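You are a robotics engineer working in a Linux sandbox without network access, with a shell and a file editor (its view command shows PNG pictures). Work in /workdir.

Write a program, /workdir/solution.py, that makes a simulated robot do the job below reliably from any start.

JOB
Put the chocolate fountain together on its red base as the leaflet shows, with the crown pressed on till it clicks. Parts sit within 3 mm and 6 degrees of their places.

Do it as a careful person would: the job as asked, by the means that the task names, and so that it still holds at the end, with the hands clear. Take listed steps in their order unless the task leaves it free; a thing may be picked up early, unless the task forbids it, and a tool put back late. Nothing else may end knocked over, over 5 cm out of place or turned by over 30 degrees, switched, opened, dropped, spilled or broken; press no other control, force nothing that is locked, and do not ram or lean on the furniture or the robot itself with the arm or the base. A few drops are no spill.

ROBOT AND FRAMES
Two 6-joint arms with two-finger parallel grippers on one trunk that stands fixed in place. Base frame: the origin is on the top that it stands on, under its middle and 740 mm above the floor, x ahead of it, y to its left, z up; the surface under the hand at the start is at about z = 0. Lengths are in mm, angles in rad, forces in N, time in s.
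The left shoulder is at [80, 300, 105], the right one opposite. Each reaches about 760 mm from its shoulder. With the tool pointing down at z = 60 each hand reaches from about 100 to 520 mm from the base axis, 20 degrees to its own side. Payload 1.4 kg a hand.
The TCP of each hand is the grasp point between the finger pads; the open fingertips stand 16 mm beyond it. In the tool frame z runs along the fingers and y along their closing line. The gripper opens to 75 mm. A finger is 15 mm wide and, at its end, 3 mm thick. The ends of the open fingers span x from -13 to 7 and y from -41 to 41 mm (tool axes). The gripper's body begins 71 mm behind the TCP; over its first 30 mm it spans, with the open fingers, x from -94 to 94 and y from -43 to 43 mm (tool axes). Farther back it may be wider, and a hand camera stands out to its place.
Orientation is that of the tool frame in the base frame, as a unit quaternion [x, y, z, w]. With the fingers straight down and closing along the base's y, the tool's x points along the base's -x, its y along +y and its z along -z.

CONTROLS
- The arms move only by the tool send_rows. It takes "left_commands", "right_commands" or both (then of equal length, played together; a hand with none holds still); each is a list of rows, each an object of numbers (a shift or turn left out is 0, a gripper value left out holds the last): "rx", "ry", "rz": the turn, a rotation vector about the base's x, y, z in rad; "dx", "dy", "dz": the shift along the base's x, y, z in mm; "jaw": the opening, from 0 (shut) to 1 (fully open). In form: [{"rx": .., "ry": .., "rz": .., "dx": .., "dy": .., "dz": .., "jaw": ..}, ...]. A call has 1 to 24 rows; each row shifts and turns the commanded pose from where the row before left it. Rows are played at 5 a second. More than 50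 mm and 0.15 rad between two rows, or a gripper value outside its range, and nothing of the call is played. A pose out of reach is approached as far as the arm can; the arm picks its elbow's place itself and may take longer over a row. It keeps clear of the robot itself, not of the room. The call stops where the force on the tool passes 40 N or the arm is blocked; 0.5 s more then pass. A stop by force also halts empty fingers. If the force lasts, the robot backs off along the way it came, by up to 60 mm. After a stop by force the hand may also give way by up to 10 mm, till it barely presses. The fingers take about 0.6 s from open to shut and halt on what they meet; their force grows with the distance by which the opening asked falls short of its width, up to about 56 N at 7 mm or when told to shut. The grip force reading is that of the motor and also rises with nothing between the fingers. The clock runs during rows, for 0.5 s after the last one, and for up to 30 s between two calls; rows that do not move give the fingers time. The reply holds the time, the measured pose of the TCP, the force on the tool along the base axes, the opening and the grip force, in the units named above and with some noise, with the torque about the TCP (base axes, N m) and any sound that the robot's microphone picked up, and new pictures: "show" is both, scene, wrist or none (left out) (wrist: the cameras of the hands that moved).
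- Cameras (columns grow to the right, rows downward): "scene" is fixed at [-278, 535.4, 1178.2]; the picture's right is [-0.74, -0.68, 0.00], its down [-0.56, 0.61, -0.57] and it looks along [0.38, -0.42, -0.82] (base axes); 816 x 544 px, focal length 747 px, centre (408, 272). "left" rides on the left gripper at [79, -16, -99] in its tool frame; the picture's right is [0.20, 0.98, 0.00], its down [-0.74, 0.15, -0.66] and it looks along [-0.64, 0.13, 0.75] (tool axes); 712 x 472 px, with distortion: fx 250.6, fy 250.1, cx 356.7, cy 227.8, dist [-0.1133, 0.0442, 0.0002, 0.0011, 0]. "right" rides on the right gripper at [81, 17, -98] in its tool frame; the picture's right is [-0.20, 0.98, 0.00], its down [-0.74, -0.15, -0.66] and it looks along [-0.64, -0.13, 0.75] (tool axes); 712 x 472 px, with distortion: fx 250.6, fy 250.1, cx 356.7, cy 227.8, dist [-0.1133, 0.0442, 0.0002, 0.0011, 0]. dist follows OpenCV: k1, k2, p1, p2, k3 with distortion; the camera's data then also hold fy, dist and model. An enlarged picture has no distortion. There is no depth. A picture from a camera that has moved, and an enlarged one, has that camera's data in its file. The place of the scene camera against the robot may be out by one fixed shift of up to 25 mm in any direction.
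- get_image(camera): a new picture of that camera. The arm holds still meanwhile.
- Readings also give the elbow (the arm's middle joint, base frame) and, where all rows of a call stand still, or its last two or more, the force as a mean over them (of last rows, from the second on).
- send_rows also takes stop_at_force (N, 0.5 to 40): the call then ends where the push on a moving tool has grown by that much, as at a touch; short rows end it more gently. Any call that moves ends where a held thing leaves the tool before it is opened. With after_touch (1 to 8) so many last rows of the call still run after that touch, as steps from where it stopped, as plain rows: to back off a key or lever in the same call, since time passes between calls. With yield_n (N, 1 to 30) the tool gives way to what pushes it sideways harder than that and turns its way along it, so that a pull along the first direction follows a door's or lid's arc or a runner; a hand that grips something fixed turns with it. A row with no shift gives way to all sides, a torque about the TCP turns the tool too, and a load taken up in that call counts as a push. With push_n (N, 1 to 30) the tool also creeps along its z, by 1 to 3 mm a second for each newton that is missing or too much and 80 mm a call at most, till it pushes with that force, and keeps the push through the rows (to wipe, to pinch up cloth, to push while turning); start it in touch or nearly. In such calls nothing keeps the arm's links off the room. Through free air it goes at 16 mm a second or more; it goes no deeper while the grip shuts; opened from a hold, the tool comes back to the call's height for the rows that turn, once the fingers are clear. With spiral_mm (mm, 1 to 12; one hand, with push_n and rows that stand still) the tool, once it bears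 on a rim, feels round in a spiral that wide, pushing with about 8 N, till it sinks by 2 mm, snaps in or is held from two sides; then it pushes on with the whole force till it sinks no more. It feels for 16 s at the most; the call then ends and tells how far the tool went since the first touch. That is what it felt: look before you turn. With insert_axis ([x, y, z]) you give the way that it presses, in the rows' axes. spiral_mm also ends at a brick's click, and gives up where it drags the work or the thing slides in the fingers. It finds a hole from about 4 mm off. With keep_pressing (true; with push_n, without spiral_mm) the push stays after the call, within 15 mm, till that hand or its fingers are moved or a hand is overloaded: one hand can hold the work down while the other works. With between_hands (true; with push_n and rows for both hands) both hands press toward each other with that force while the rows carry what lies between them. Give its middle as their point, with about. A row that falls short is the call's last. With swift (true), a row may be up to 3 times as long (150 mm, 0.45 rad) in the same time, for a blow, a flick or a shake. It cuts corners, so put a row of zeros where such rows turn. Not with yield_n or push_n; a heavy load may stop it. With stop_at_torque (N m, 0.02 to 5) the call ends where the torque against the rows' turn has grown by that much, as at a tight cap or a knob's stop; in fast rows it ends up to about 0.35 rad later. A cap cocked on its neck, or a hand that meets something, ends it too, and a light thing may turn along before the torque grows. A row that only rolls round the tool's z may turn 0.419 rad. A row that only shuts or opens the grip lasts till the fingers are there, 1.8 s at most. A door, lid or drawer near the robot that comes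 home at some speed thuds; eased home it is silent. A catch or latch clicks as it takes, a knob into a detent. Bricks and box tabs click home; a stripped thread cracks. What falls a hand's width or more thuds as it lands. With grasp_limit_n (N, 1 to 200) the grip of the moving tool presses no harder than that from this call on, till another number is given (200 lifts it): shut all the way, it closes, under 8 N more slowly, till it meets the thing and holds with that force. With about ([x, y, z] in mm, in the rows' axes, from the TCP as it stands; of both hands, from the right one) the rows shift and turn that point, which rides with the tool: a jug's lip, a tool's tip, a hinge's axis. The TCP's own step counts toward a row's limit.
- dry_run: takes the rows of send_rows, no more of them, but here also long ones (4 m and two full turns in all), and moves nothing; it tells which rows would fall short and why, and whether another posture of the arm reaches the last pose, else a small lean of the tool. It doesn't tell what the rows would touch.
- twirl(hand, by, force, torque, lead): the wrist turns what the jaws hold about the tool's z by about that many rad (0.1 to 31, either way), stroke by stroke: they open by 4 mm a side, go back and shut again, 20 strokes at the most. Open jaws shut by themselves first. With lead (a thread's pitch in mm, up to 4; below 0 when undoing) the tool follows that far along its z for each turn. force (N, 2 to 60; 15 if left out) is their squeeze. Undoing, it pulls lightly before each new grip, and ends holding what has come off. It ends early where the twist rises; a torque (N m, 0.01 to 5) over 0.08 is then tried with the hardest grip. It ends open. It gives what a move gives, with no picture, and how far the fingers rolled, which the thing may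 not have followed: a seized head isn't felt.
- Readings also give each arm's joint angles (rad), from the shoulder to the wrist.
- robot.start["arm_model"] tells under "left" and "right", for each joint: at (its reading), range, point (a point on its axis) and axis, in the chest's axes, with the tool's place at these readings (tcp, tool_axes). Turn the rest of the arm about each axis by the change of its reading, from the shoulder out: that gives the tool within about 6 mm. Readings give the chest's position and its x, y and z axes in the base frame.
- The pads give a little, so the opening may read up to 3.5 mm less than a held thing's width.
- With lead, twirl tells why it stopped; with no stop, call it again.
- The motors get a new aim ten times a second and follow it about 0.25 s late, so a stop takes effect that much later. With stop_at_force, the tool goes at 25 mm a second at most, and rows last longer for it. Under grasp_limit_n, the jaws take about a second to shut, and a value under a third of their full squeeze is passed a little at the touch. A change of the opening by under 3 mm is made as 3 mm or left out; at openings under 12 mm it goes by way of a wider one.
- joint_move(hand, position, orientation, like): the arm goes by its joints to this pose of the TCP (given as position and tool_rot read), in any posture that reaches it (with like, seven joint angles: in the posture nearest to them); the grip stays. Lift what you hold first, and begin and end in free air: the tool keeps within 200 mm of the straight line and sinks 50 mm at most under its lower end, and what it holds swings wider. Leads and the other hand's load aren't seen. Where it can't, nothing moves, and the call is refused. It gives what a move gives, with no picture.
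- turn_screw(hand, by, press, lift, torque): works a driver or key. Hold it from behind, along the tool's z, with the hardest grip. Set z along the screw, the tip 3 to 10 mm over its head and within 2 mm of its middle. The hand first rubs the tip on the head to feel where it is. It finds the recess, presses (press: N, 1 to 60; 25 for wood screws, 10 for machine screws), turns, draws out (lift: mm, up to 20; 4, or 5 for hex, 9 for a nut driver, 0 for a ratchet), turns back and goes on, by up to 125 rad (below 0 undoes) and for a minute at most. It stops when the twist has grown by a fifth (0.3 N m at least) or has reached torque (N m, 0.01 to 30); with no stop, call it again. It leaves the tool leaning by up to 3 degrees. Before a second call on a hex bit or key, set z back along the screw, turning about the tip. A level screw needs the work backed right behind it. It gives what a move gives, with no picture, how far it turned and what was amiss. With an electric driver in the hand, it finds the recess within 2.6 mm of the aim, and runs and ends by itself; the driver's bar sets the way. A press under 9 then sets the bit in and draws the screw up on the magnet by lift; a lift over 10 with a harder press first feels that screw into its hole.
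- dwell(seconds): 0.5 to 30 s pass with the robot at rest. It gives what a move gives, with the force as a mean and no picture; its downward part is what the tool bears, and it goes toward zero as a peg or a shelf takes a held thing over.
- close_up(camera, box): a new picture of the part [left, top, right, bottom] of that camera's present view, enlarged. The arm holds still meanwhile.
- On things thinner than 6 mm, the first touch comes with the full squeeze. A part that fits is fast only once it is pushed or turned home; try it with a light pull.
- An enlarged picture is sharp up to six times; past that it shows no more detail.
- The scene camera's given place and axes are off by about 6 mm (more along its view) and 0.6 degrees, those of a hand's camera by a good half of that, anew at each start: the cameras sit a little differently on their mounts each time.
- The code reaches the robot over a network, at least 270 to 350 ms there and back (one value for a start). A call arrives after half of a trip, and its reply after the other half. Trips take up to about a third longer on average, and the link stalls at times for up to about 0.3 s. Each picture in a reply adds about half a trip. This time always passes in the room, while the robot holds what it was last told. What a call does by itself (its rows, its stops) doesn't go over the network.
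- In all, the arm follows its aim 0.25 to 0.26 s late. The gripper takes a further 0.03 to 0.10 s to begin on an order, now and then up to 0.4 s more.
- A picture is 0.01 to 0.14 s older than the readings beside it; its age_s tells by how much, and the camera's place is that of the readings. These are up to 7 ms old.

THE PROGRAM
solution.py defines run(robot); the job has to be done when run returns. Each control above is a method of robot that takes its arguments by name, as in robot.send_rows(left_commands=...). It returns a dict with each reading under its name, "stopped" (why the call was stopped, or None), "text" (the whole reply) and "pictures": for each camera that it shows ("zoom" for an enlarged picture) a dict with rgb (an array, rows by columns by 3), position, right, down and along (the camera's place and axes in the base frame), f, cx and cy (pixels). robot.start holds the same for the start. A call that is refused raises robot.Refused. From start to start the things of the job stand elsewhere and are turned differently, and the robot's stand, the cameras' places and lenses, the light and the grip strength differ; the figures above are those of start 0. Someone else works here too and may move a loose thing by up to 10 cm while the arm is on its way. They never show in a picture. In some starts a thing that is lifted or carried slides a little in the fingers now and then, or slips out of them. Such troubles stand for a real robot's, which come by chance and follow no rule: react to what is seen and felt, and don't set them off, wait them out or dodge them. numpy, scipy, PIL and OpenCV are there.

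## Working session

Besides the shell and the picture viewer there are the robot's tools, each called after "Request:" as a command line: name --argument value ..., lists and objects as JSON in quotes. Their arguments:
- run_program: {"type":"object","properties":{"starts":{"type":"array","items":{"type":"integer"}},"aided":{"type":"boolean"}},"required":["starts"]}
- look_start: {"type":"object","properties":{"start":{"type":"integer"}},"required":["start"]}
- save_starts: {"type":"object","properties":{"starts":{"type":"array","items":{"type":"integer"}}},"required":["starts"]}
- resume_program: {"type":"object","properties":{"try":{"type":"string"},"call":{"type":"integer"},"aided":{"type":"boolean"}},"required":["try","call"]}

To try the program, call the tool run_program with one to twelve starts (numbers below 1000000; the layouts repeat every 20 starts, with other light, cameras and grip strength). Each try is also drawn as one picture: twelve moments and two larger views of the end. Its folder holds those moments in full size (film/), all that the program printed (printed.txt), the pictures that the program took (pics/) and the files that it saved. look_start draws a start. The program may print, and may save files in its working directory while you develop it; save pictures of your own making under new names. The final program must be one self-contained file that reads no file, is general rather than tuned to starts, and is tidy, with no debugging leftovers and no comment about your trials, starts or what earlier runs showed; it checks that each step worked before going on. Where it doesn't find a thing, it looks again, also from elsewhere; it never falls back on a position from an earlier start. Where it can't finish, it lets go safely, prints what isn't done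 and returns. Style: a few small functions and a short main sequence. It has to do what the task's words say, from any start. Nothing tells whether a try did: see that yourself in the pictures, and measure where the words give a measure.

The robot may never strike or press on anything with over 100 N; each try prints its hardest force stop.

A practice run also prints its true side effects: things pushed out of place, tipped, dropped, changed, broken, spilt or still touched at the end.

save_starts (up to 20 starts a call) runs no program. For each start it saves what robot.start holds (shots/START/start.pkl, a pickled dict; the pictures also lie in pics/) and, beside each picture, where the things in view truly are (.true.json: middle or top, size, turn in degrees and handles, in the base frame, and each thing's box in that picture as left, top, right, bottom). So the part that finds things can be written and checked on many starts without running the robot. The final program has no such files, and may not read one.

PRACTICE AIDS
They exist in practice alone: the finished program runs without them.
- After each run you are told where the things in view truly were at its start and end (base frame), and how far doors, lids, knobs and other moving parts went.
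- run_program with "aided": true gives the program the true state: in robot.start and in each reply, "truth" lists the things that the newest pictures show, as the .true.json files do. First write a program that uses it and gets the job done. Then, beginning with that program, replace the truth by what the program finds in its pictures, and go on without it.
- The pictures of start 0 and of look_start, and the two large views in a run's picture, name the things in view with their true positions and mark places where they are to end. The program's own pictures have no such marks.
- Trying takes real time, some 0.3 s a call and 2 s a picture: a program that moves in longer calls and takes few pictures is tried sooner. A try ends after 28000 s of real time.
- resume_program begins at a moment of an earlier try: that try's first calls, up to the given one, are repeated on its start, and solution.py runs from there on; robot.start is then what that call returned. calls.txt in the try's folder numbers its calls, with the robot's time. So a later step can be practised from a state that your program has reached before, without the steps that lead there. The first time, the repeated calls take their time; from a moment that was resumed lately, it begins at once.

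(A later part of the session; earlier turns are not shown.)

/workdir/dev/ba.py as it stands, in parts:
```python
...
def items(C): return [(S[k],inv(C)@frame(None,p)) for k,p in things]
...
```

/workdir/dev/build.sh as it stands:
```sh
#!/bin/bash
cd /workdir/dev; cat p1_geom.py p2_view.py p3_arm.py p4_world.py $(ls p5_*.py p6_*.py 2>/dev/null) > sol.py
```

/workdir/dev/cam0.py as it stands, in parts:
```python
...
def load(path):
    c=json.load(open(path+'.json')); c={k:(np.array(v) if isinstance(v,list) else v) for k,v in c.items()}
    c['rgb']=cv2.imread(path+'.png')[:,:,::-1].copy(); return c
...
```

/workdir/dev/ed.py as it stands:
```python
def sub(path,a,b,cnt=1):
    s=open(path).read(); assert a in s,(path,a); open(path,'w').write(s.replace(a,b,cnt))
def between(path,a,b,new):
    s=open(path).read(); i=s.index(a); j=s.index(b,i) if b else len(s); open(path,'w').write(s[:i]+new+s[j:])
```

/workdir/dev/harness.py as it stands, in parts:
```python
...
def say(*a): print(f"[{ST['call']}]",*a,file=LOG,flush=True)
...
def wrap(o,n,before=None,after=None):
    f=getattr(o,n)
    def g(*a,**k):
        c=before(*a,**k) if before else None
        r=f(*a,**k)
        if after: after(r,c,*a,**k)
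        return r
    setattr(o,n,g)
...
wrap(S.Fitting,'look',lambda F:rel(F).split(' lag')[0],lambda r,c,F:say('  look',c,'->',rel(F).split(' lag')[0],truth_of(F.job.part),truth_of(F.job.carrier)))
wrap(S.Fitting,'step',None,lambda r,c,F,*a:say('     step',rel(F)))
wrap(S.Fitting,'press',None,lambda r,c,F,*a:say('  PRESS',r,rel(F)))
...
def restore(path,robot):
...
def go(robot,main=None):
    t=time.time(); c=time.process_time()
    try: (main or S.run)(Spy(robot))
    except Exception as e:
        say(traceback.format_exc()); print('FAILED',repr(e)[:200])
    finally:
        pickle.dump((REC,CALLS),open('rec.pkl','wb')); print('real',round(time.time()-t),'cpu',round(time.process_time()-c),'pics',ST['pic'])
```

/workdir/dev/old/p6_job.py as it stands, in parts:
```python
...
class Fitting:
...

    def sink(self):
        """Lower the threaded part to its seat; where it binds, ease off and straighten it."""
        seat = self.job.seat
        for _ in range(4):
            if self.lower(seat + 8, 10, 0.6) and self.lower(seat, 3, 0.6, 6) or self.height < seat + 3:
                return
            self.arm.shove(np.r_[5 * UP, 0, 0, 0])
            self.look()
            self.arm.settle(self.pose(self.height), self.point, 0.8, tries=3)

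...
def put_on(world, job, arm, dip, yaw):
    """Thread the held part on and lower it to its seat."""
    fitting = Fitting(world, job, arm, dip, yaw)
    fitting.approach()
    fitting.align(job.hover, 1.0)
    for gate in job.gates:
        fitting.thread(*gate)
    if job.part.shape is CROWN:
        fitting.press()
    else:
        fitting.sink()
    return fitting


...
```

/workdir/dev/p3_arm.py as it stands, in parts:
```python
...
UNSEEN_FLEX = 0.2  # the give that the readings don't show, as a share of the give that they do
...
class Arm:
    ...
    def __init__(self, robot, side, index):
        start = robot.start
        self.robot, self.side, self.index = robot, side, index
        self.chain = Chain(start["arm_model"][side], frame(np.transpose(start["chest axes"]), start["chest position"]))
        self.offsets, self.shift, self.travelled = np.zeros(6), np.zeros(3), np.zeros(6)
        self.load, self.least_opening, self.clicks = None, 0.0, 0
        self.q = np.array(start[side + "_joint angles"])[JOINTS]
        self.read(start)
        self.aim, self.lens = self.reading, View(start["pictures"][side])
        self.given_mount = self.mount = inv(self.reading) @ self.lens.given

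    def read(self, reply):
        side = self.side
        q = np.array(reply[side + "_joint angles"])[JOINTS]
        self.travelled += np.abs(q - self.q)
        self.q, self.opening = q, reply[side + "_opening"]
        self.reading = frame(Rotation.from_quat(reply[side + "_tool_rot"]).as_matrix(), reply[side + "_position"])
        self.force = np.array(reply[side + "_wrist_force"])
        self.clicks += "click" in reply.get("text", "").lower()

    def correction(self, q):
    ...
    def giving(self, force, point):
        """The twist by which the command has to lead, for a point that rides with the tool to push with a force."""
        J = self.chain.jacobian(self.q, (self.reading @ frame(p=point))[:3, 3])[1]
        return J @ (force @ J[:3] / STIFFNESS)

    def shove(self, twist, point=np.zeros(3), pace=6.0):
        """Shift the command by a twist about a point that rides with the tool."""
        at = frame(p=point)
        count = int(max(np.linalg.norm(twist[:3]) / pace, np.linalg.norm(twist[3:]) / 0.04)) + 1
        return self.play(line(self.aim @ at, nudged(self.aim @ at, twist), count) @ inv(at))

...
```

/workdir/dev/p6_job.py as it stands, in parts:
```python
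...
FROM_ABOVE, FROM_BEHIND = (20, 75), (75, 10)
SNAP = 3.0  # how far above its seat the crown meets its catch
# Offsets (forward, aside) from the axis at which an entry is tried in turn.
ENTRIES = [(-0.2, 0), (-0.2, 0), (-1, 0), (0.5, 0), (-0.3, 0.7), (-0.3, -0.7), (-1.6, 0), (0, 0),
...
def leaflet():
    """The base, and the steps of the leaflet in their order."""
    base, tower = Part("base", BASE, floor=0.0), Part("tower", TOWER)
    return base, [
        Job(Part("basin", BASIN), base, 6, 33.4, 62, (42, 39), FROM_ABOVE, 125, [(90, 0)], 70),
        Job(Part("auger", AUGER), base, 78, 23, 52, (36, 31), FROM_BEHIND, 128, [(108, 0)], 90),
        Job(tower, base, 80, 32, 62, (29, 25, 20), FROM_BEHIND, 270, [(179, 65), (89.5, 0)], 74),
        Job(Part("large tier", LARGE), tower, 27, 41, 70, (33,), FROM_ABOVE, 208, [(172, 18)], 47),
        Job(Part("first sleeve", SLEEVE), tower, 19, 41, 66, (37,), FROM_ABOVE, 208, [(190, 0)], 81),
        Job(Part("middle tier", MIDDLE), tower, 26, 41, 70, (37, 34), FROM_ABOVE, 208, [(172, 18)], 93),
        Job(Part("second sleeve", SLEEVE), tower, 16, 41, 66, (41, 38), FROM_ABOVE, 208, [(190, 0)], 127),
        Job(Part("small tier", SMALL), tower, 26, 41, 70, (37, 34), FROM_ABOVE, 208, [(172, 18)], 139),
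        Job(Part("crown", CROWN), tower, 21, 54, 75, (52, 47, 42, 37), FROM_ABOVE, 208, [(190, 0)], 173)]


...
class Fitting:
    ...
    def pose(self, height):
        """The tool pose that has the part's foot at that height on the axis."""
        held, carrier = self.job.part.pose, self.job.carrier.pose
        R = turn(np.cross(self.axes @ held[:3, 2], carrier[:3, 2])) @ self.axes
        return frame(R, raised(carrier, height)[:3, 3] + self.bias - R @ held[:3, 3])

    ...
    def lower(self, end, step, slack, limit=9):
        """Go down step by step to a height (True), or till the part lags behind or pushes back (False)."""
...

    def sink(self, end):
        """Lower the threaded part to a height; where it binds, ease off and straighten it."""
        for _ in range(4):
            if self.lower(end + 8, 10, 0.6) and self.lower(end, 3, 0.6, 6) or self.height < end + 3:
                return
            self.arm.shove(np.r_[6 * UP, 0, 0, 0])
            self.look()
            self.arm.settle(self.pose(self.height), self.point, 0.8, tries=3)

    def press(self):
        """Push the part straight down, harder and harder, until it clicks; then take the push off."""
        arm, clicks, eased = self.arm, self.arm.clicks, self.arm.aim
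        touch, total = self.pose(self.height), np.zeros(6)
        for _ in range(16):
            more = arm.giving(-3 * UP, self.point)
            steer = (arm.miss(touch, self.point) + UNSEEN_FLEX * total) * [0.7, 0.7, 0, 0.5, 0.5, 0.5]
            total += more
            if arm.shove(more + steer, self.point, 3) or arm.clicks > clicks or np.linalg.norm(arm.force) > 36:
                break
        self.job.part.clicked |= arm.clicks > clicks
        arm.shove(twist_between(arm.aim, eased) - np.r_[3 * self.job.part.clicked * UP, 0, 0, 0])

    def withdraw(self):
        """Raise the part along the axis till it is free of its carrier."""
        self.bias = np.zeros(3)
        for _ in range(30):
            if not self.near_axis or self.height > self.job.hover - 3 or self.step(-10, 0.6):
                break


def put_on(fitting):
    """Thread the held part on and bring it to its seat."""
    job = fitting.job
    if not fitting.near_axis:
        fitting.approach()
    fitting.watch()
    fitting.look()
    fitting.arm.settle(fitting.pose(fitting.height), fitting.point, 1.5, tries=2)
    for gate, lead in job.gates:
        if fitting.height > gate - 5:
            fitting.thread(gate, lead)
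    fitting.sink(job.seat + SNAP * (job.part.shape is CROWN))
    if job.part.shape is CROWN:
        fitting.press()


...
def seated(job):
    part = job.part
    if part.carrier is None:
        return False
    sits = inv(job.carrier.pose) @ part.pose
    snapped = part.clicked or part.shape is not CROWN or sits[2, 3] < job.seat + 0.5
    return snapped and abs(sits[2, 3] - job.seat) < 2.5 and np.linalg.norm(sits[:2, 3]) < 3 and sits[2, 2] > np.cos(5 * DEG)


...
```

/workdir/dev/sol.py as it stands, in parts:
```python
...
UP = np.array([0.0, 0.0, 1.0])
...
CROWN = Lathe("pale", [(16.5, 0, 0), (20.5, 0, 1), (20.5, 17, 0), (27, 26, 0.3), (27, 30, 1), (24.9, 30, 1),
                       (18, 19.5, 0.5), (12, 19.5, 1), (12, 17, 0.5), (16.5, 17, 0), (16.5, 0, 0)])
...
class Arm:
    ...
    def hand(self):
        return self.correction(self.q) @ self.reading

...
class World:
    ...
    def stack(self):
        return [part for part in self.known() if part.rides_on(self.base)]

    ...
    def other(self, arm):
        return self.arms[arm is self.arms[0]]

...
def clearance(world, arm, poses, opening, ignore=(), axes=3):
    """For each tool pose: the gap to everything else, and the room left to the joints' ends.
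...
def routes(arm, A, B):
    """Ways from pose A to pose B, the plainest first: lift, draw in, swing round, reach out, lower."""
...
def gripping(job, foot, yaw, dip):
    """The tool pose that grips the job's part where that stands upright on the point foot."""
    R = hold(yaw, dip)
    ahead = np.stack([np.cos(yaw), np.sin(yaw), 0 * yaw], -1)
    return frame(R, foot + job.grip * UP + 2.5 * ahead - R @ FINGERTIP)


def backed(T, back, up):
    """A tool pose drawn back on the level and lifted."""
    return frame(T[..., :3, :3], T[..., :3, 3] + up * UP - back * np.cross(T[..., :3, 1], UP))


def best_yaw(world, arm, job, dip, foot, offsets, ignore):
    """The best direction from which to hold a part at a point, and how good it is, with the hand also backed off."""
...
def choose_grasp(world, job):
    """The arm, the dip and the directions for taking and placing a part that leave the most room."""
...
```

```bash
cd /workdir/dev; python3 - <<'E'
import pickle, sol
R,C=pickle.load(open('/workdir/runs/013_start8/rec.pkl','rb'))
for c in C:
    if c[0] in (826,): print({k:v for k,v in c[3].items() if k not in('text',)})
    if c[0]==831: print(c[3]['stopped'])
print([list(c[3]) for c in C if c[1]=='close_up'][0])
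E
```

```text
{'stopped': None, 'time': 1240.8, 'left_position': [288.2, 106.7, 273.9], 'left_tool_rot': [0.3, 0.908, -0.122, 0.265], 'left_wrist_force': [-0.5, -0.2, 13.9], 'left_moment': [0.02, -0.05, 0.0], 'left_opening': 51.5, 'left_grip_force': 53.4, 'left_joint angles': [0.672, -0.129, 0.0, 1.395, 1.285, 1.527, 0.047], 'left_elbow': [49.1, 309.1, 367.0], 'right_position': [222.5, 0.9, 305.7], 'right_tool_rot': [-0.397, 0.798, 0.19, 0.411], 'right_wrist_force': [0.7, -0.6, -1.3], 'right_moment': [-0.02, 0.04, 0.06], 'right_opening': 74.8, 'right_grip_force': 0.0, 'right_joint angles': [1.162, -0.241, 0.0, 1.545, 0.916, 1.785, 0.133], 'right_elbow': [43.1, -339.1, 361.1], "left joints allow a turn about the tool's z of": [2.269, -2.094], 'chest position': [-0.2, 0.0, 105.0], 'chest axes': [[1.0, 0.0, 0.0001], [0.0, 1.0, 0.0001], [-0.0001, -0.0001, 1.0]], 'heard': 'snap'}
stopped in row 5 (left hand): the force on the tool passed its limit at 42 N (the readings are from after the stop); the commanded pose is now the measured one
['stopped', 'text', '3.23 times; it has an f, cx and cy of its own']
```

```bash
cd /workdir/dev; python3 - <<'E'
from ed import *
between('p6_job.py','    def press(self)','    def withdraw','''    def press(self):
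        """Push the part straight down, harder and harder, until it clicks; then ease the push off."""
        arm, touch, force = self.arm, self.pose(self.height), 0.0

        def add(newtons):
            miss = arm.miss(touch, self.point) + arm.giving(-UNSEEN_FLEX * force * UP, self.point)
            twist = arm.giving(-newtons * UP, self.point) + miss * [0.7, 0.7, 0, 0.5, 0.5, 0.5]
            return None if arm.shove(twist, self.point, 3) else force + newtons

        while force is not None and force < 35 and not self.job.part.clicked and np.linalg.norm(arm.force) < 34:
            force = add(2.5)
        while force:
            force = add(-min(force, 5))

''')
sub('p6_job.py','SNAP = 3.0  # how far above its seat the crown meets its catch\n','')
sub('p6_job.py','fitting.sink(job.seat + SNAP * (job.part.shape is CROWN))','fitting.sink()')
sub('p6_job.py','''    def sink(self, end):
        """Lower the threaded part to a height; where it binds, ease off and straighten it."""
        for _ in range(4):
            if self.lower(end + 8, 10, 0.6) and self.lower(end, 3, 0.6, 6) or self.height < end + 3:''','''    def sink(self):
        """Lower the threaded part to its seat; where it binds, ease off and straighten it."""
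        seat = self.job.seat
        for _ in range(4):
            if self.lower(seat + 8, 10, 0.6) and self.lower(seat, 3, 0.6, 6) or self.height < seat + 3:''')
sub('p6_job.py','[(190, 0)], 173)]','[(190, 0)], 175)]')
sub('p6_job.py','''    snapped = part.clicked or part.shape is not CROWN or sits[2, 3] < job.seat + 0.5
''','''    snapped = part.clicked or part.shape is not CROWN
''')
sub('p3_arm.py','self.load, self.least_opening, self.clicks = None, 0.0, 0','self.load, self.least_opening = None, 0.0')
sub('p3_arm.py','''        self.clicks += "click" in reply.get("text", "").lower()
''','''        if self.load and any(sound in str(reply.get("heard")) for sound in ("snap", "click")):
            self.load.clicked = True
''')
sub('harness.py',"wrap(S.Fitting,'step'","wrap(S.Arm,'giving',lambda a,f,p:say('     giving',f[2],'F',a.force) if abs(f[2]) in (2.5,5) else None)\nwrap(S.Fitting,'step'")
E
bash build.sh; python3 -c "import sol"; cat > /workdir/solution.py <<'E'
import sys; sys.path.insert(0,'/workdir/dev')
import harness
def run(robot): harness.go(robot)
E
cp /workdir/solution.py /workdir/dev/wrapper.py
```

```text
(no output)
```

Request:
run_program --starts '[101,102,105]'

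```text
start 101: the program ran to its end; ended at 976 s after 545 calls; force stops 0; side effects: none; picture: runs/014_start101/film.png
truly, at the start (base frame, mm): red fountain base middle [290.0, -50.0, 54.0], turned -90.0 degrees; steel fountain basin middle [308.0, 178.0, 24.0], turned 178.0 degrees; white spiral auger middle [375.0, -290.0, 88.0], turned 180.0 degrees; cream fountain tower middle [375.0, -213.0, 100.0], turned -180.0 degrees; large steel tier middle [260.0, -403.0, 22.0], turned -180.0 degrees; red spacer sleeve middle [375.0, -365.0, 20.0], turned -180.0 degrees; middle steel tier middle [258.0, -250.0, 22.0], turned -180.0 degrees; red spacer sleeve middle [375.0, -438.0, 20.0], turned 180.0 degrees; small steel tier middle [368.0, 336.0, 22.0], turned 178.0 degrees; cream fountain crown middle [253.0, 339.0, 20.0], turned 178.0 degrees; brown tower tray middle [300.0, -325.0, 12.0], turned -180.0 degrees; brown basin tray middle [310.0, 238.0, 7.0], turned 178.0 degrees; fountain leaflet middle [565.0, -101.0, 133.0], turned -94.0 degrees
truly, at the end (base frame, mm): red fountain base middle [290.0, -50.0, 54.0], turned -90.0 degrees; steel fountain basin middle [289.0, -51.0, 89.0], turned 148.0 degrees; cream fountain tower middle [289.0, -51.0, 169.0], turned -180.0 degrees; large steel tier middle [289.0, -51.0, 138.0], turned -139.0 degrees; middle steel tier middle [290.0, -51.0, 184.0], turned -119.0 degrees; small steel tier middle [289.0, -50.0, 230.0], turned 87.0 degrees; cream fountain crown middle [289.0, -51.0, 264.0], turned 152.0 degrees; brown tower tray middle [300.0, -325.0, 12.0], turned 180.0 degrees; brown basin tray middle [310.0, 237.0, 7.0], turned 178.0 degrees
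[545] The fountain is put together.
real 1725 cpu 96 pics 161

start 102: the program ran to its end; ended at 646 s after 367 calls; force stops 0; side effects: none; picture: runs/014_start102/film.png
truly, at the start (base frame, mm): red fountain base middle [290.0, 200.0, 54.0], turned -90.0 degrees; steel fountain basin middle [332.0, 430.0, 24.0], turned -173.0 degrees; white spiral auger middle [375.0, -40.0, 88.0], turned 180.0 degrees; cream fountain tower middle [375.0, 37.0, 100.0], turned -180.0 degrees; large steel tier middle [260.0, -153.0, 22.0], turned -180.0 degrees; red spacer sleeve middle [375.0, -115.0, 20.0], turned -180.0 degrees; middle steel tier middle [258.0, 0.0, 22.0], turned -180.0 degrees; red spacer sleeve middle [375.0, -188.0, 20.0], turned 180.0 degrees; small steel tier middle [368.0, 596.0, 22.0], turned -173.0 degrees; cream fountain crown middle [253.0, 582.0, 20.0], turned -173.0 degrees; fountain leaflet middle [583.0, 175.0, 133.0], turned -90.0 degrees; brown basin tray middle [325.0, 490.0, 7.0], turned -173.0 degrees; brown tower tray middle [300.0, -75.0, 12.0], turned -180.0 degrees; folded red t-shirt middle [492.0, -256.0, -215.0], turned -91.0 degrees; folded grey jeans middle [217.0, -254.0, -212.0], turned -91.0 degrees
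truly, at the end (base frame, mm): red fountain base middle [290.0, 200.0, 54.0], turned -90.0 degrees; steel fountain basin middle [290.0, 200.0, 89.0], turned 109.0 degrees; cream fountain tower middle [291.0, 201.0, 169.0], turned 138.0 degrees; large steel tier middle [292.0, 200.0, 138.0], turned 173.0 degrees; red spacer sleeve middle [375.0, -115.0, 20.0], turned -180.0 degrees; middle steel tier middle [258.0, 0.0, 22.0], turned -180.0 degrees; red spacer sleeve middle [375.0, -188.0, 20.0], turned -180.0 degrees; small steel tier middle [368.0, 596.0, 22.0], turned -173.0 degrees; cream fountain crown middle [253.0, 582.0, 20.0], turned -173.0 degrees; brown basin tray middle [325.0, 490.0, 7.0], turned -173.0 degrees
[88] the auger is not where it was
[366] the left arm has no clear way
[366] the left arm has no clear way
[366] the left arm has no clear way
[366] the left arm has no clear way
[366] the left arm has no clear way
[366] the left arm has no clear way
[367] Not in place: first sleeve, middle tier, second sleeve, small tier, crown
real 1128 cpu 73 pics 112

start 105: the program ran to its end; ended at 1438 s after 775 calls; force stops 0; side effects: none; picture: runs/014_start105/film.png
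truly, at the start (base frame, mm): red fountain base middle [290.0, 150.0, 54.0], turned -90.0 degrees; steel fountain basin middle [300.0, 365.0, 24.0], turned 180.0 degrees; white spiral auger middle [375.0, -90.0, 88.0], turned 180.0 degrees; cream fountain tower middle [375.0, -13.0, 100.0], turned -180.0 degrees; large steel tier middle [260.0, -203.0, 22.0], turned -180.0 degrees; red spacer sleeve middle [375.0, -165.0, 20.0], turned -180.0 degrees; middle steel tier middle [258.0, -50.0, 22.0], turned -180.0 degrees; red spacer sleeve middle [375.0, -238.0, 20.0], turned 180.0 degrees; small steel tier middle [355.0, 525.0, 22.0], turned -180.0 degrees; cream fountain crown middle [240.0, 525.0, 20.0], turned 180.0 degrees; brown basin tray middle [300.0, 425.0, 7.0], turned -180.0 degrees; fountain leaflet middle [558.0, 132.0, 133.0], turned -90.0 degrees; brown tower tray middle [300.0, -125.0, 12.0], turned -180.0 degrees
truly, at the end (base frame, mm): steel fountain basin middle [291.0, 150.0, 89.0], turned 131.0 degrees; cream fountain tower middle [291.0, 150.0, 169.0], turned -160.0 degrees; large steel tier middle [291.0, 151.0, 138.0], turned -113.0 degrees; middle steel tier middle [292.0, 150.0, 184.0], turned -168.0 degrees; small steel tier middle [292.0, 151.0, 230.0], turned 110.0 degrees; cream fountain crown middle [291.0, 150.0, 264.0], turned 97.0 degrees; brown basin tray middle [300.0, 425.0, 7.0], turned -180.0 degrees; brown tower tray middle [300.0, -125.0, 12.0], turned -180.0 degrees
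[188] the auger is not to be found
[775] The fountain is put together.
real 2391 cpu 177 pics 241
```

```bash
cd /workdir/runs; ls -d 01[4-9]*; for d in 01[4-9]*; do stat -c '%y %n' $d/solution.py $d/log.txt; done
```

```text
014_start101
014_start102
014_start105
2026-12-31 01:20:55.561057307 +0000 014_start101/solution.py
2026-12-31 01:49:41.681568388 +0000 014_start101/log.txt
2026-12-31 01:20:55.715559018 +0000 014_start102/solution.py
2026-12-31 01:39:44.809549933 +0000 014_start102/log.txt
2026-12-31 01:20:50.964726612 +0000 014_start105/solution.py
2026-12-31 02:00:42.841588830 +0000 014_start105/log.txt
```

```bash
cd /workdir/dev; cat > brief.sh <<'E'
#!/bin/bash
# brief.sh RUNDIR : short story of a run
awk '/aligned/{n++} /^\[[0-9]+\] (LEFT)/{print $0, "entries", n; n=0; next} /^\[[0-9]+\] +(FORGET|PRINT|PUTBACK|STOPPED|TEXT|FINDSTACK|NO side|plan|PRESS)/{print} /FOUND/{if(f)print} /plan/{f=1} /Traceback|Error/{print}' $1/log.txt | cut -c1-${2:-150}
E
chmod +x brief.sh; for s in 101 102 105; do echo == $s; ./brief.sh ../runs/014_start$s | uniq | head -50; done
```

```text
== 101
[30] plan basin left [ 42.  -24.9 -55.1] [318.6 179.7   5.1]
[75] LEFT basin True rel [-0.2  0.4 69.3] tilt [ 0.2 -0.3] world [303.5 -49.8  69.5] [0.2 0.4] entries 1
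[75] plan auger right [36.  31.9 45.8] [ 390.2 -289.3    5. ]
[122] LEFT auger True rel [-0.3 -0.  90. ] tilt [ 0.1 -0.1] world [304.  -50.   90.3] [0.1 0.1] entries 1
[122] plan tower right [29.  44.9 45.8] [ 389.7 -212.4    4.8]
[140] FINDSTACK False [303.6 -49.5   0.4]
[208] LEFT tower True rel [-0.2  1.  73.6] tilt [ 0.1 -0.2] world [302.5 -49.5  74. ] [0.2 0.1] entries 2
[208] plan large tier right [33.   4.2 46. ] [ 275.4 -404.     5.1]
[231] FINDSTACK False [303.  -48.7   0.5]
[276] LEFT large tier True rel [-0.2  0.3 47.3] tilt [ 0.  -0.1] world [303.  -49.9 121.4] [0.3 0.1] entries 1
[276] plan first sleeve right [ 37.  -11.1  45.9] [ 391.3 -365.3    4.7]
[331] LEFT first sleeve True rel [-0.3 -0.  81.4] tilt [0.1 0.3] world [303.5 -49.9 155.6] [ 0.4 -0.5] entries 1
[331] plan middle tier right [ 37.  -16.6  45.9] [ 272.3 -249.7    5. ]
[385] LEFT middle tier True rel [-0.4  0.3 93.1] tilt [ 0.1 -0.1] world [303.5 -49.9 167.2] [ 0.2 -0.2] entries 1
[385] plan second sleeve right [ 41.  -22.8  46. ] [ 392.5 -439.8    4.7]
[437] LEFT second sleeve True rel [  0.3  -0.5 127.4] tilt [0.1 0.3] world [302.8 -49.7 201.4] [ 0.2 -0.6] entries 1
[437] plan small tier left [ 37.   36.6 -55.2] [380.8 337.1   5. ]
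[485] LEFT small tier True rel [  0.7  -0.1 139.2] tilt [0.1 0.1] world [302.5 -49.7 213. ] [0.3 0.2] entries 1
[485] plan crown left [ 47.  -28.8 -55.3] [266.  340.8   5.1]
[536] TEXT heard: snap
[538]   PRESS None h 174.8 off [-6.  -0.3] tilt [ 1.  -0.1] lag [8.  2.8 4.1] F [-2.   0.6 -1.5]
[542] LEFT crown True rel [  0.7   0.5 175.7] tilt [0.2 0.1] world [303.  -51.6 249.5] [-0.1  0.3] entries 1
[545] PRINT The fountain is put together.
== 102
[24] plan basin left [ 42.   25.4 -52.9] [334.9 430.4   5.1]
[83] LEFT basin True rel [ 0.2 -0.3 69.4] tilt [ 0.  -0.1] world [295.7 201.2  69.7] [0.1 0.1] entries 1
[83] plan auger right [36.  29.  64.8] [382.3 -38.9   5. ]
[87] FORGET auger [382.4 -38.9   5. ]
[88] PRINT the auger is not where it was
[92] FOUND auger [384.1 -38.8   3.3]
[92] plan auger right [36.  28.9 64.8] [384.1 -38.8   3.3]
[139] LEFT auger True rel [-0.2 -0.1 89.9] tilt [-0.  -0.1] world [296.2 200.3  90.2] [0.2 0. ] entries 1
[139] plan tower left [ 29.   -9.2 -52.9] [381.5  37.6   4.9]
[158] FINDSTACK False [295.2 200.9   0.3]
[161] FINDSTACK False [295.3 201.1   0.4]
[163] FINDSTACK False [295.3 201.1   0.4]
[165] FINDSTACK False [295.2 201.1   0.4]
[167] FINDSTACK False [295.2 201.1   0.4]
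[169] FINDSTACK False [295.2 201.1   0.4]
[171] FINDSTACK False [295.2 201.1   0.4]
[250] LEFT tower True rel [ 0.1 -1.  74.1] tilt [-0.1 -0.1] world [296.1 202.7  74.7] [0.3 0.1] entries 2
[250] plan large tier left [ 33.  -45.4 -52.4] [ 267.7 -153.8    4.9]
[272] FINDSTACK False [295.1 201.9   0.6]
[276] FINDSTACK False [295.2 202.    0.6]
[278] FINDSTACK False [295.2 202.    0.6]
[280] FINDSTACK False [296.4 201.8   0.6]
[282] FINDSTACK False [296.6 201.8   0.6]
[284] FINDSTACK False [296.6 201.8   0.6]
[286] FINDSTACK False [296.6 201.8   0.6]
[363] LEFT large tier True rel [-0.5 -0.7 47. ] tilt [ 0. -0.] world [298.3 202.5 121.7] [0.2 0.1] entries 2
[363] plan first sleeve left [ 37.  -82.1 -42.3] [ 383.9 -115.3    4.5]
[366] PRINT the left arm has no clear way
[366] plan first sleeve left [ 37.  -82.1 -42.3] [ 383.9 -115.3    4.5]
[366] PRINT the left arm has no clear way
[366] plan first sleeve left [ 37.  -82.1 -42.3] [ 383.9 -115.3    4.5]
[366] PRINT the left arm has no clear way
[366] plan first sleeve left [ 37.  -82.1 -42.3] [ 383.9 -115.3    4.5]
[366] PRINT the left arm has no clear way
[366] plan first sleeve left [ 37.  -82.1 -42.3] [ 383.9 -115.3    4.5]
[366] PRINT the left arm has no clear way
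[366] plan first sleeve left [ 37.  -82.1 -42.3] [ 383.9 -115.3    4.5]
[366] PRINT the left arm has no clear way
[367] PRINT Not in place: first sleeve, middle tier, second sleeve, small tier, crown
== 105
[70] plan basin left [ 42.  -14.8 -63.3] [297.9 364.5   5.1]
[133] LEFT basin True rel [ 0.4  0.  69.1] tilt [-0.  -0.2] world [286.9 150.4  69.2] [0.3 0.2] entries 1
[188] PRINT the auger is not to be found
[203] FOUND auger [372.3 -90.2   5. ]
[203] plan auger right [36.  33.9 63.2] [372.3 -90.2   5. ]
[251] LEFT auger True rel [ 0.  -0.3 90. ] tilt [-0.1 -0.1] world [287.8 150.3  90.4] [0.6 0. ] entries 1
[251] plan tower right [29.  42.6 63.2] [371.6 -13.5   4.6]
[269] FINDSTACK False [286.8 150.2   0.4]
[390] LEFT tower True rel [-0.3 -0.3 74.1] tilt [0. 0.] world [287.5 150.4  74.5] [0.3 0. ] entries 4
[390] plan large tier right [33.  -3.8 63.2] [ 256.1 -203.7    5.3]
[408] FINDSTACK False [286.8 151.7   0.5]
[463] LEFT large tier True rel [-0.1 -0.1 47.1] tilt [0.4 0. ] world [289.3 150.5 121.5] [0.3 0.1] entries 1
[463] plan first sleeve right [37.  73.2 63.1] [ 372.2 -166.3    4.5]
[524] LEFT first sleeve True rel [-0.4 -1.  81. ] tilt [-0.1 -0.4] world [290.8 150.6 155.3] [0.9 0.2] entries 1
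[524] plan middle tier right [37.  52.2 63. ] [254.1 -50.2   5.4]
[541] FINDSTACK False [288.5 150.1   0.6]
[591] LEFT middle tier True rel [-0.6 -0.6 93. ] tilt [ 0.2 -0. ] world [289.6 149.9 167.2] [0.4 0. ] entries 1
[591] plan second sleeve left [ 41.  -60.  -33.3] [ 371.6 -240.     4.5]
[658] LEFT second sleeve True rel [ -0.7  -0.3 127.5] tilt [-0.2 -0.1] world [290.2 150.6 201.6] [0.6 0.2] entries 1
[658] plan small tier left [ 37.   37.1 -33.2] [355.4 523.5   5.1]
[720] LEFT small tier True rel [  0.1  -0.7 139.2] tilt [0.2 0.3] world [289.4 150.9 213.3] [0.4 0.4] entries 1
[720] plan crown left [ 52.   51.2 -33.6] [241.  525.2   5.3]
[766] TEXT heard: snap
[768]   PRESS None h 175.1 off [-2.8  0. ] tilt [0.4 0.1] lag [10.3  1.   3. ] F [ 2.5 -1.2  4.4]
[772] LEFT crown True rel [ -0.3  -0.1 175.2] tilt [0.1 0.3] world [288.9 150.4 249.1] [0.4 0.5] entries 1
[775] PRINT The fountain is put together.
```

View /workdir/runs/014_start101/film.png

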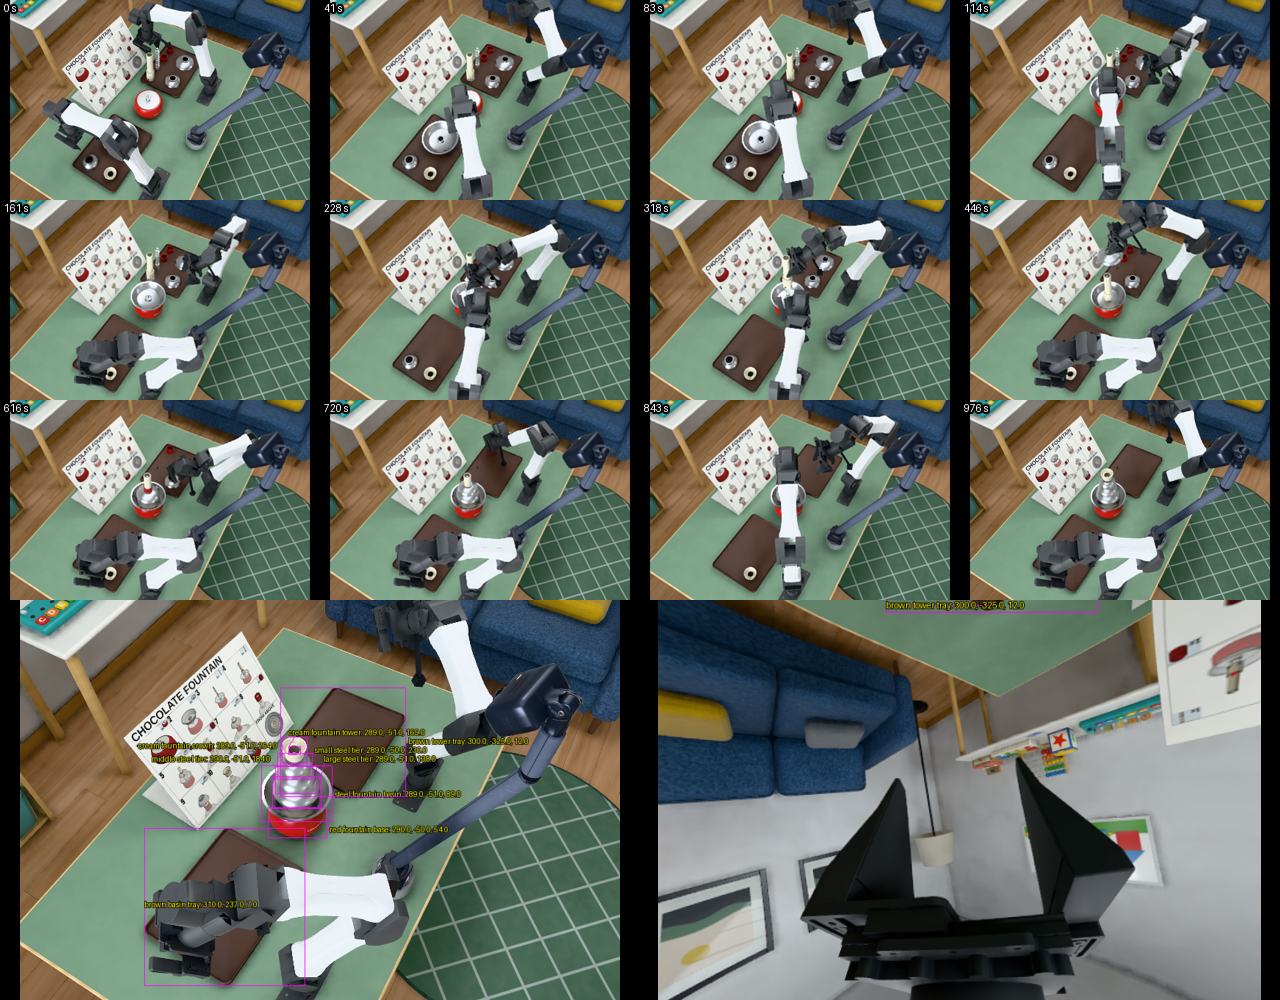

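```bash
cd /workdir/dev; grep -n "auger" ../runs/014_start102/log.txt | head -20 | cut -c1-190; echo; grep -n "auger" ../runs/014_start105/log.txt | awk 'NR%3==0' | head -45 | cut -c1-190;  grep -c auger ../runs/014_start105/log.txt
```

```text
33:[9]     fit p3 l auger q0.41 n19 t0.89 s1 sh0.80 ok d [  4.8  -8.8  -8.4   0.5   0.9 -15.9] sd [39.  33.6 20.5] at [379.4 -31.5  -3.4]
34:[9]     fit p3 l auger q0.18 n11 t0.83 s11 sh1.00 BAD d [ 43.5 -45.8 -20.3   3.2   1.8 -13.1] sd [35.8 35.5 20.4] at [528.7 340.9 -15.3]
35:[9]     fit p3 l auger q0.16 n1 t0.96 s1 sh0.15 BAD d [ 24.3 -18.5  17.   -1.1  -2.3  -0.2] sd [36.1 35.3 20.8] at [515.8 220.9  22. ]
36:[9]     fit p3 l auger q0.13 n2 t0.97 s11 sh0.20 BAD d [  -7.6 -114.8    6.3   -4.1   -0.6   -6.5] sd [35.7 35.6 21. ] at [506.9 220.1  11.3]
54:[13]     fit p7 l auger q0.46 n72 t0.86 s1 sh0.86 ok d [ 7.2 -6.8 -1.1 -0.1  0.  -0.9] sd [19.8 16.6  2.5] at [387.5 -37.2   3.9]
55:[13]     fit p7 l auger q0.45 n71 t0.87 s1 sh0.86 ok d [ 0.  -0.1 -1.2 -0.   0.1 -0.4] sd [20.  16.7  2.5] at [387.5 -37.3   3.8]
56:[13] FOUND auger [387.  -36.4   5. ]
69:[17]     fit p10 l auger q0.36 n22 t0.97 s0 sh1.00 ok d [ 0.6 -0.6  0.4 -0.  -0.  -0.1] sd [3.4 1.5 2.4] at [379.2 -39.1   5.4]
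94:[23]     fit p14 r auger q0.26 n17 t0.94 s10 sh1.00 BAD d [-2.2 -1.8  6.8 -0.2 -0.6 -0.9] sd [5.9 4.8 3.1] at [378.4 -40.   11.8]
134:[46]     fit p22 r auger q0.24 n7 t0.66 s1 sh0.29 BAD d [ 1.3 -1.9 -1.1  0.  -0.  -1.2] sd [1.7 2.1 1.6] at [383.6 -39.    3.9]
140:[47]     fit p23 l auger q0.40 n14 t0.31 s1 sh0.35 ok d [ 1.  -0.5  0.4 -0.  -0.  -0. ] sd [2.9 1.3 1.3] at [381.8 -39.5   5.4]
196:[83]     fit p32 l auger q0.43 n12 t0.89 s0 sh0.24 ok d [ 1.8 -0.4 -0.4  0.  -0.  -0.1] sd [3.  1.3 1.5] at [383.1 -40.2   4.6]
201:[83] plan auger right [36.  29.  64.8] [382.3 -38.9   5. ]
207:[87]     fit p33 r auger q0.29 n34 t0.98 s0 sh1.00 BAD d [-0.4  0.3  0.3 -0.  -0.  -0.1] sd [2.2 1.9 0.9] at [381.1 -39.    5.3]
213:[87]     fit p33 r auger q0.30 n36 t0.98 s0 sh1.00 BAD d [-1.2 -0.   0.6 -0.  -0.2 -0.4] sd [10.2 10.2  1.3] at [381.3 -39.4   5.6]
214:[87] FORGET auger [382.4 -38.9   5. ]
215:[88] PRINT the auger is not where it was
223:[91]     fit p34 l auger q0.39 n18 t0.88 s1 sh0.80 ok d [ -3.2   6.7   2.2   0.   -0.  -11.9] sd [ 9.8 10.1  3.4] at [382.7 -37.6   4.7]
224:[91]     fit p34 l auger q0.15 n9 t0.77 s0 sh1.00 BAD d [ 4.3 -2.5  0.3  0.   0.  -3. ] sd [10.2 10.   3.3] at [500.8 377.9   2.8]
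225:[91]     fit p34 l auger q0.14 n9 t0.84 s0 sh1.00 BAD d [ 2.   1.9 -1.4  0.  -0.   7.6] sd [10.1  9.9  3.3] at [500.4 327.    1.1]

35:[9]     fit p3 l auger q0.17 n10 t0.83 s6 sh1.00 BAD d [ 28.5   0.2 -24.4   3.2   1.7   5. ] sd [35.8 35.4 20.8] at [522.3 287.9 -19.4]
79:[16]     fit p9 l auger q0.17 n7 t0.95 s0 sh0.89 BAD d [ -2.7   0.1   1.1   0.   -0.  -10.2] sd [13.7 14.4  2.6] at [ 410.3 -143.     6.1]
86:[18]     fit p11 l auger q0.39 n89 t0.87 s1 sh0.91 ok d [-0.9  1.9  0.3 -0.1  0.  -5.4] sd [13.3 13.5  2.4] at [369.  -93.3   5.3]
99:[22]     fit p13 r auger q0.36 n26 t0.98 s33 sh1.00 ok d [-59.6 -69.6   1.5  -0.3   0.2 -16.2] sd [16.  16.1  2.7] at [370.4 -89.    6.5]
115:[27]     fit p17 r auger q0.24 n18 t1.00 s2 sh1.00 BAD d [ -5.8   1.8   2.5  -0.    0.  -23.9] sd [12.8 12.5  2.2] at [373.9 -89.5   7.5]
118:[27]     fit p17 r auger q0.18 n4 t1.00 s4 sh0.46 BAD d [ 14.2 -17.8   0.4  -0.   -0.   11.2] sd [13.  12.7  2.5] at [489.8 105.2   5.4]
126:[31]     fit p19 l auger q0.33 n20 t0.96 s9 sh1.00 ok d [-27.6   3.6  -3.   -0.1   0.   26. ] sd [12.7 12.5  2.6] at [373.2 -92.7   2. ]
129:[32]     fit p20 l auger q0.40 n98 t0.89 s1 sh1.00 ok d [ -1.8   1.5  -0.1  -0.2   0.  -11.6] sd [12.7 12.5  2.5] at [372.4 -90.4   4.9]
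137:[34]     fit p21 l auger q0.15 n10 t0.82 s4 sh1.00 BAD d [23.5  0.7  0.  -0.  -0.  15.1] sd [12.4 12.3  2.3] at [468.3 332.9   5. ]
144:[36]     fit p22 l auger q0.11 n7 t0.56 s8 sh1.00 BAD d [ 28.1 -15.7   1.2  -0.   -0.   -3.4] sd [12.2 12.5  2.3] at [463.6 340.5   6.2]
154:[39]     fit p23 r auger q0.27 n20 t1.00 s1 sh1.00 BAD d [ 1.1 -0.   0.   0.  -0.1 26.8] sd [12.6 12.4  2.4] at [371.  -91.1   5. ]
157:[39]     fit p23 r auger q0.08 n2 t0.29 s1 sh0.59 BAD d [-4.8 -4.4 -1.  -0.   0.  -2.6] sd [12.9 12.7  2.7] at [329.  244.7   4. ]
164:[41]     fit p24 r auger q0.37 n23 t0.98 s23 sh0.83 ok d [-37.5 -44.2   0.8  -0.1  -0.1  22.4] sd [12.3 12.5  2.4] at [370.2 -92.6   5.8]
169:[44]     fit p26 r auger q0.18 n10 t0.21 s1 sh1.00 BAD d [ 6.6 -1.3  0.5 -0.  -0.  10.9] sd [12.7 13.2  2.7] at [ 488.7 -581.4    5.5]
177:[47]     fit p27 l auger q0.10 n7 t0.61 s3 sh1.00 BAD d [ 18.1 -10.3   0.9  -0.   -0.    8.1] sd [11.9 12.2  2.4] at [466.4 341.1   5.9]
180:[47]     fit p27 l auger q0.08 n5 t0.85 s0 sh0.77 BAD d [ 3.9 -5.9 -0.4 -0.   0.   4.5] sd [11.9 12.2  2.4] at [461.  291.    4.6]
188:[49]     fit p28 l auger q0.15 n8 t0.99 s0 sh1.00 BAD d [-1.2 -0.   0.8  0.  -0.  -2.8] sd [12.2 12.3  2.6] at [ 414.9 -162.7    5.8]
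195:[52]     fit p30 l auger q0.25 n7 t1.00 s0 sh0.50 BAD d [ 1.9  3.5 -0.  -0.  -0.   8.2] sd [12.2 11.9  2.4] at [371.2 -90.9   5. ]
198:[52]     fit p30 l auger q0.07 n1 t1.00 s1 sh0.35 BAD d [10.4 -1.   0.4  0.   0.  -2.3] sd [12.3 12.   2.5] at [464.1 -56.3   5.4]
205:[55]     fit p31 l auger q0.04 n5 t0.50 s0 sh1.00 BAD d [-0.3  0.6  0.2  0.   0.  -7.3] sd [11.8 12.1  2.3] at [224.3 494.1   5.2]
211:[57]     fit p32 l auger q0.15 n7 t0.62 s0 sh1.00 BAD d [ 2.2 -2.  -0.7 -0.   0.  -9.9] sd [12.1 12.4  2.8] at [ 443.  -228.4    4.3]
216:[61]     fit p34 r auger q0.09 n5 t0.21 s4 sh1.00 BAD d [23.3  3.2  1.8  0.1 -0.2  8.9] sd [12.9 13.3  3.4] at [ 508.2 -588.8    6.8]
219:[61]     fit p34 r auger q0.07 n3 t0.38 s13 sh0.70 BAD d [41.  17.7  3.   0.  -0.3 -0.1] sd [12.7 13.2  3.2] at [ 528.9 -523.3    8. ]
229:[63]     fit p35 r auger q0.24 n6 t1.00 s0 sh0.47 BAD d [-2.3  4.1 -0.2  0.   0.  -2.8] sd [12.6 12.6  2.5] at [488.9  89.3   4.8]
239:[65]     fit p36 r auger q0.22 n15 t1.00 s8 sh1.00 BAD d [-22.5  18.1  -2.3   0.   -0.1  18.3] sd [12.4 12.2  2.3] at [372.6 -90.1   2.7]
243:[68]     fit p37 r auger q0.08 n5 t0.22 s1 sh1.00 BAD d [-9.1 -0.1 -0.3 -0.   0.  -3.9] sd [12.8 13.6  3.2] at [ 457.4 -587.9    4.7]
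246:[68]     fit p37 r auger q0.10 n5 t0.32 s5 sh1.00 BAD d [23.9  2.1  3.3  0.1 -0.1 -0.5] sd [12.9 13.7  3.2] at [ 503.6 -620.2    8.3]
253:[70]     fit p38 r auger q0.17 n8 t1.00 s0 sh0.84 BAD d [-4.2 -0.  -0.4 -0.  -0.   9.4] sd [12.4 12.5  2.7] at [482.2  87.7   4.6]
368:[137]     fit p58 l auger q0.16 n11 t0.84 s0 sh1.00 BAD d [ 0.5  2.5 -0.5  0.  -0.   7.9] sd [9.5 9.4 2.2] at [465.9 281.3   4.5]
376:[139]     fit p59 l auger q0.47 n4 t0.86 s0 sh0.16 BAD d [-0.4 -2.2 -0.  -0.  -0.   5.2] sd [9.6 9.3 2.3] at [373.7 -93.5   5. ]
385:[142]     fit p60 r auger q0.32 n23 t0.95 s1 sh1.00 ok d [ 2.6  2.1  0.2  0.1  0.  25. ] sd [11.8 11.9  2.2] at [370.1 -91.3   5.2]
388:[142]     fit p60 r auger q0.14 n8 t1.00 s2 sh1.00 BAD d [ 0.7 -2.8  0.2  0.   0.  31. ] sd [11.9 12.1  2.4] at [474.1 -11.4   5.2]
399:[145]     fit p62 r auger q0.18 n11 t1.00 s0 sh1.00 BAD d [-0.1  1.5  1.   0.   0.  -2.2] sd [11.7 11.4  2.2] at [420.4 -66.3   6. ]
402:[146]     fit p63 r auger q0.37 n101 t0.96 s0 sh1.00 ok d [ 1.5  0.  -0.1  0.1 -0.  -1.5] sd [11.6 11.3  2.2] at [372.1 -90.1   4.9]
411:[149]     fit p64 l auger q0.20 n7 t0.67 s1 sh0.73 BAD d [-4.4  5.3 -0.3 -0.   0.   4.5] sd [10.   9.8  2.6] at [ 435.7 -157.7    4.7]
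418:[152]     fit p66 l auger q0.16 n12 t0.81 s0 sh1.00 BAD d [ 1.4 -0.4 -0.2  0.1 -0.   8.4] sd [9.7 9.6 2.3] at [466.2 281.4   4.8]
421:[152]     fit p66 l auger q0.13 n9 t0.73 s5 sh1.00 BAD d [-18.8   1.8  -1.2  -0.    0.   -1.9] sd [9.8 9.7 2.3] at [469.1 333.    3.8]
427:[154]     fit p67 l auger q0.11 n7 t0.68 s3 sh1.00 BAD d [-4.3 12.8 -0.7  0.   0.  19.9] sd [ 9.7 10.1  2.4] at [487.6 339.3   4.3]
438:[157]     fit p68 r auger q0.26 n20 t0.97 s8 sh1.00 BAD d [-28.8   8.9  -0.    0.   -0.   20. ] sd [11.6 11.3  2.3] at [370.4 -91.4   5. ]
445:[159]     fit p69 r auger q0.29 n17 t0.98 s2 sh0.79 BAD d [-3.2 -1.6  2.8 -0.1 -0.  -8.9] sd [11.3 11.4  2.3] at [375.3 -88.1   7.8]
448:[159]     fit p69 r auger q0.12 n6 t1.00 s1 sh1.00 BAD d [ 4.9 12.5 -0.3  0.   0.   1.2] sd [11.5 11.7  2.5] at [500.3  -7.4   4.7]
453:[161]     fit p70 r auger q0.09 n5 t0.25 s0 sh1.00 BAD d [-1.9  4.4  0.1 -0.  -0.  -1. ] sd [11.7 12.1  2.6] at [ 452.2 -550.4    5.1]
460:[164]     fit p71 l auger q0.09 n6 t0.65 s1 sh1.00 BAD d [ 3.3  5.  -0.8 -0.   0.   4.8] sd [ 9.6 10.   2.4] at [492.8 341.6   4.2]
468:[166]     fit p72 l auger q0.40 n24 t0.98 s1 sh1.00 ok d [ -0.9  -0.8  -0.4  -0.1   0.1 -11.2] sd [9.7 9.9 2.4] at [371.6 -90.1   4.6]
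471:[166]     fit p72 l auger q0.14 n7 t0.89 s1 sh1.00 BAD d [ -0.6   5.1   0.6  -0.    0.1 -14.6] sd [ 9.9 10.1  2.6] at [ 418.4 -160.     5.6]
215
```

```bash
cd /workdir/dev; cat > t_route.py <<'E'
import pickle, numpy as np, sys, os
os.chdir('/tmp'); sys.path.insert(0,'/workdir/dev')
import harness; from harness import S
W,jobs,_=harness.restore('/workdir/runs/014_start102/snap_5.pkl',None)
job=jobs[4]
for arm in W.arms:
    for dip in (30,37,45,52):
        d=dip*S.DEG
        take=S.best_yaw(W,arm,job,d,job.part.pose[:3,3],[(0,0),job.standoff,(0,60)],[job.part])
        give=S.best_yaw(W,arm,job,d,job.carrier.pose[:3,3]+job.seat*S.UP,[(0,0),(60,0),(0,job.hover-job.seat)],W.stack())
        print(arm.side,dip,np.round(take,2),np.round(give,2))
g=S.choose_grasp(W,job); arm=g.arm
goal=S.backed(S.gripping(job,job.part.pose[:3,3],g.take_yaw,g.dip),*job.standoff)
o=W.other(arm); print(o.hand[:3,3], arm.hand[:3,3],goal[:3,3])
for way in S.routes(arm,arm.hand,goal):
    gap,room=S.clearance(W,arm,way,66,[o]); print(len(way),gap.min().round(),way[gap.argmin(),:3,3],room.min().round(2),way[room.argmin(),:3,3])
E
python3 t_route.py
```

```text
left 30 [21.9 -1.4] [21.9 -0.9]
left 37 [21.9 -1.4] [22.9 -0.7]
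left 45 [21.9 -1.4] [25.  -0.4]
left 52 [22.9 -1.3] [20.8 -0.4]
right 30 [15.   1.4] [25.   1.1]
right 37 [18.9  1.2] [-37.    1.1]
right 45 [21.4  1. ] [-103.2    1.1]
right 52 [21.9  1. ] [-159.7    1.1]
[230.7  90.4 288.5] [273.9 240.8 169.2] [380.2 -89.2 113.3]
25 -43.0 [375.   64.1 135.2] 0.65 [273.9 240.8 169.2]
27 -38.0 [276.5  36.9 113.3] 0.65 [273.9 240.8 169.2]
28 -38.0 [275.   38.7 113.3] 0.54 [209.2 118.6 113.3]
27 -31.0 [350.  137.9 170. ] 0.64 [273.9 240.8 170. ]
32 -23.0 [371.2  79.6 230. ] 0.44 [273.9 240.8 230. ]
36 -23.0 [371.2  79.6 275. ] 0.3 [273.9 240.8 275. ]
28 -34.0 [276.9 145.2 170. ] 0.64 [273.9 240.8 170. ]
39 6.0 [366.8  94.8 310. ] -0.05 [380.2 -89.2 310. ]
28 -21.0 [259.6 192.8 170. ] 0.64 [273.9 240.8 170. ]
42 22.0 [273.9 240.8 235.1] -0.33 [380.2 -89.2 345. ]
33 -24.0 [280.  170.4 230. ] 0.44 [273.9 240.8 230. ]
33 -21.0 [259.6 192.8 230. ] 0.44 [273.9 240.8 230. ]
37 -3.0 [280.4 194.9 275. ] 0.3 [273.9 240.8 275. ]
37 -4.0 [259.6 192.8 275. ] 0.3 [273.9 240.8 275. ]
40 22.0 [273.9 240.8 229.5] -0.05 [380.2 -89.2 310. ]
40 22.0 [273.9 240.8 229.5] -0.05 [380.2 -89.2 310. ]
43 22.0 [273.9 240.8 235.1] -0.33 [380.2 -89.2 345. ]
43 22.0 [273.9 240.8 235.1] -0.33 [380.2 -89.2 345. ]
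```

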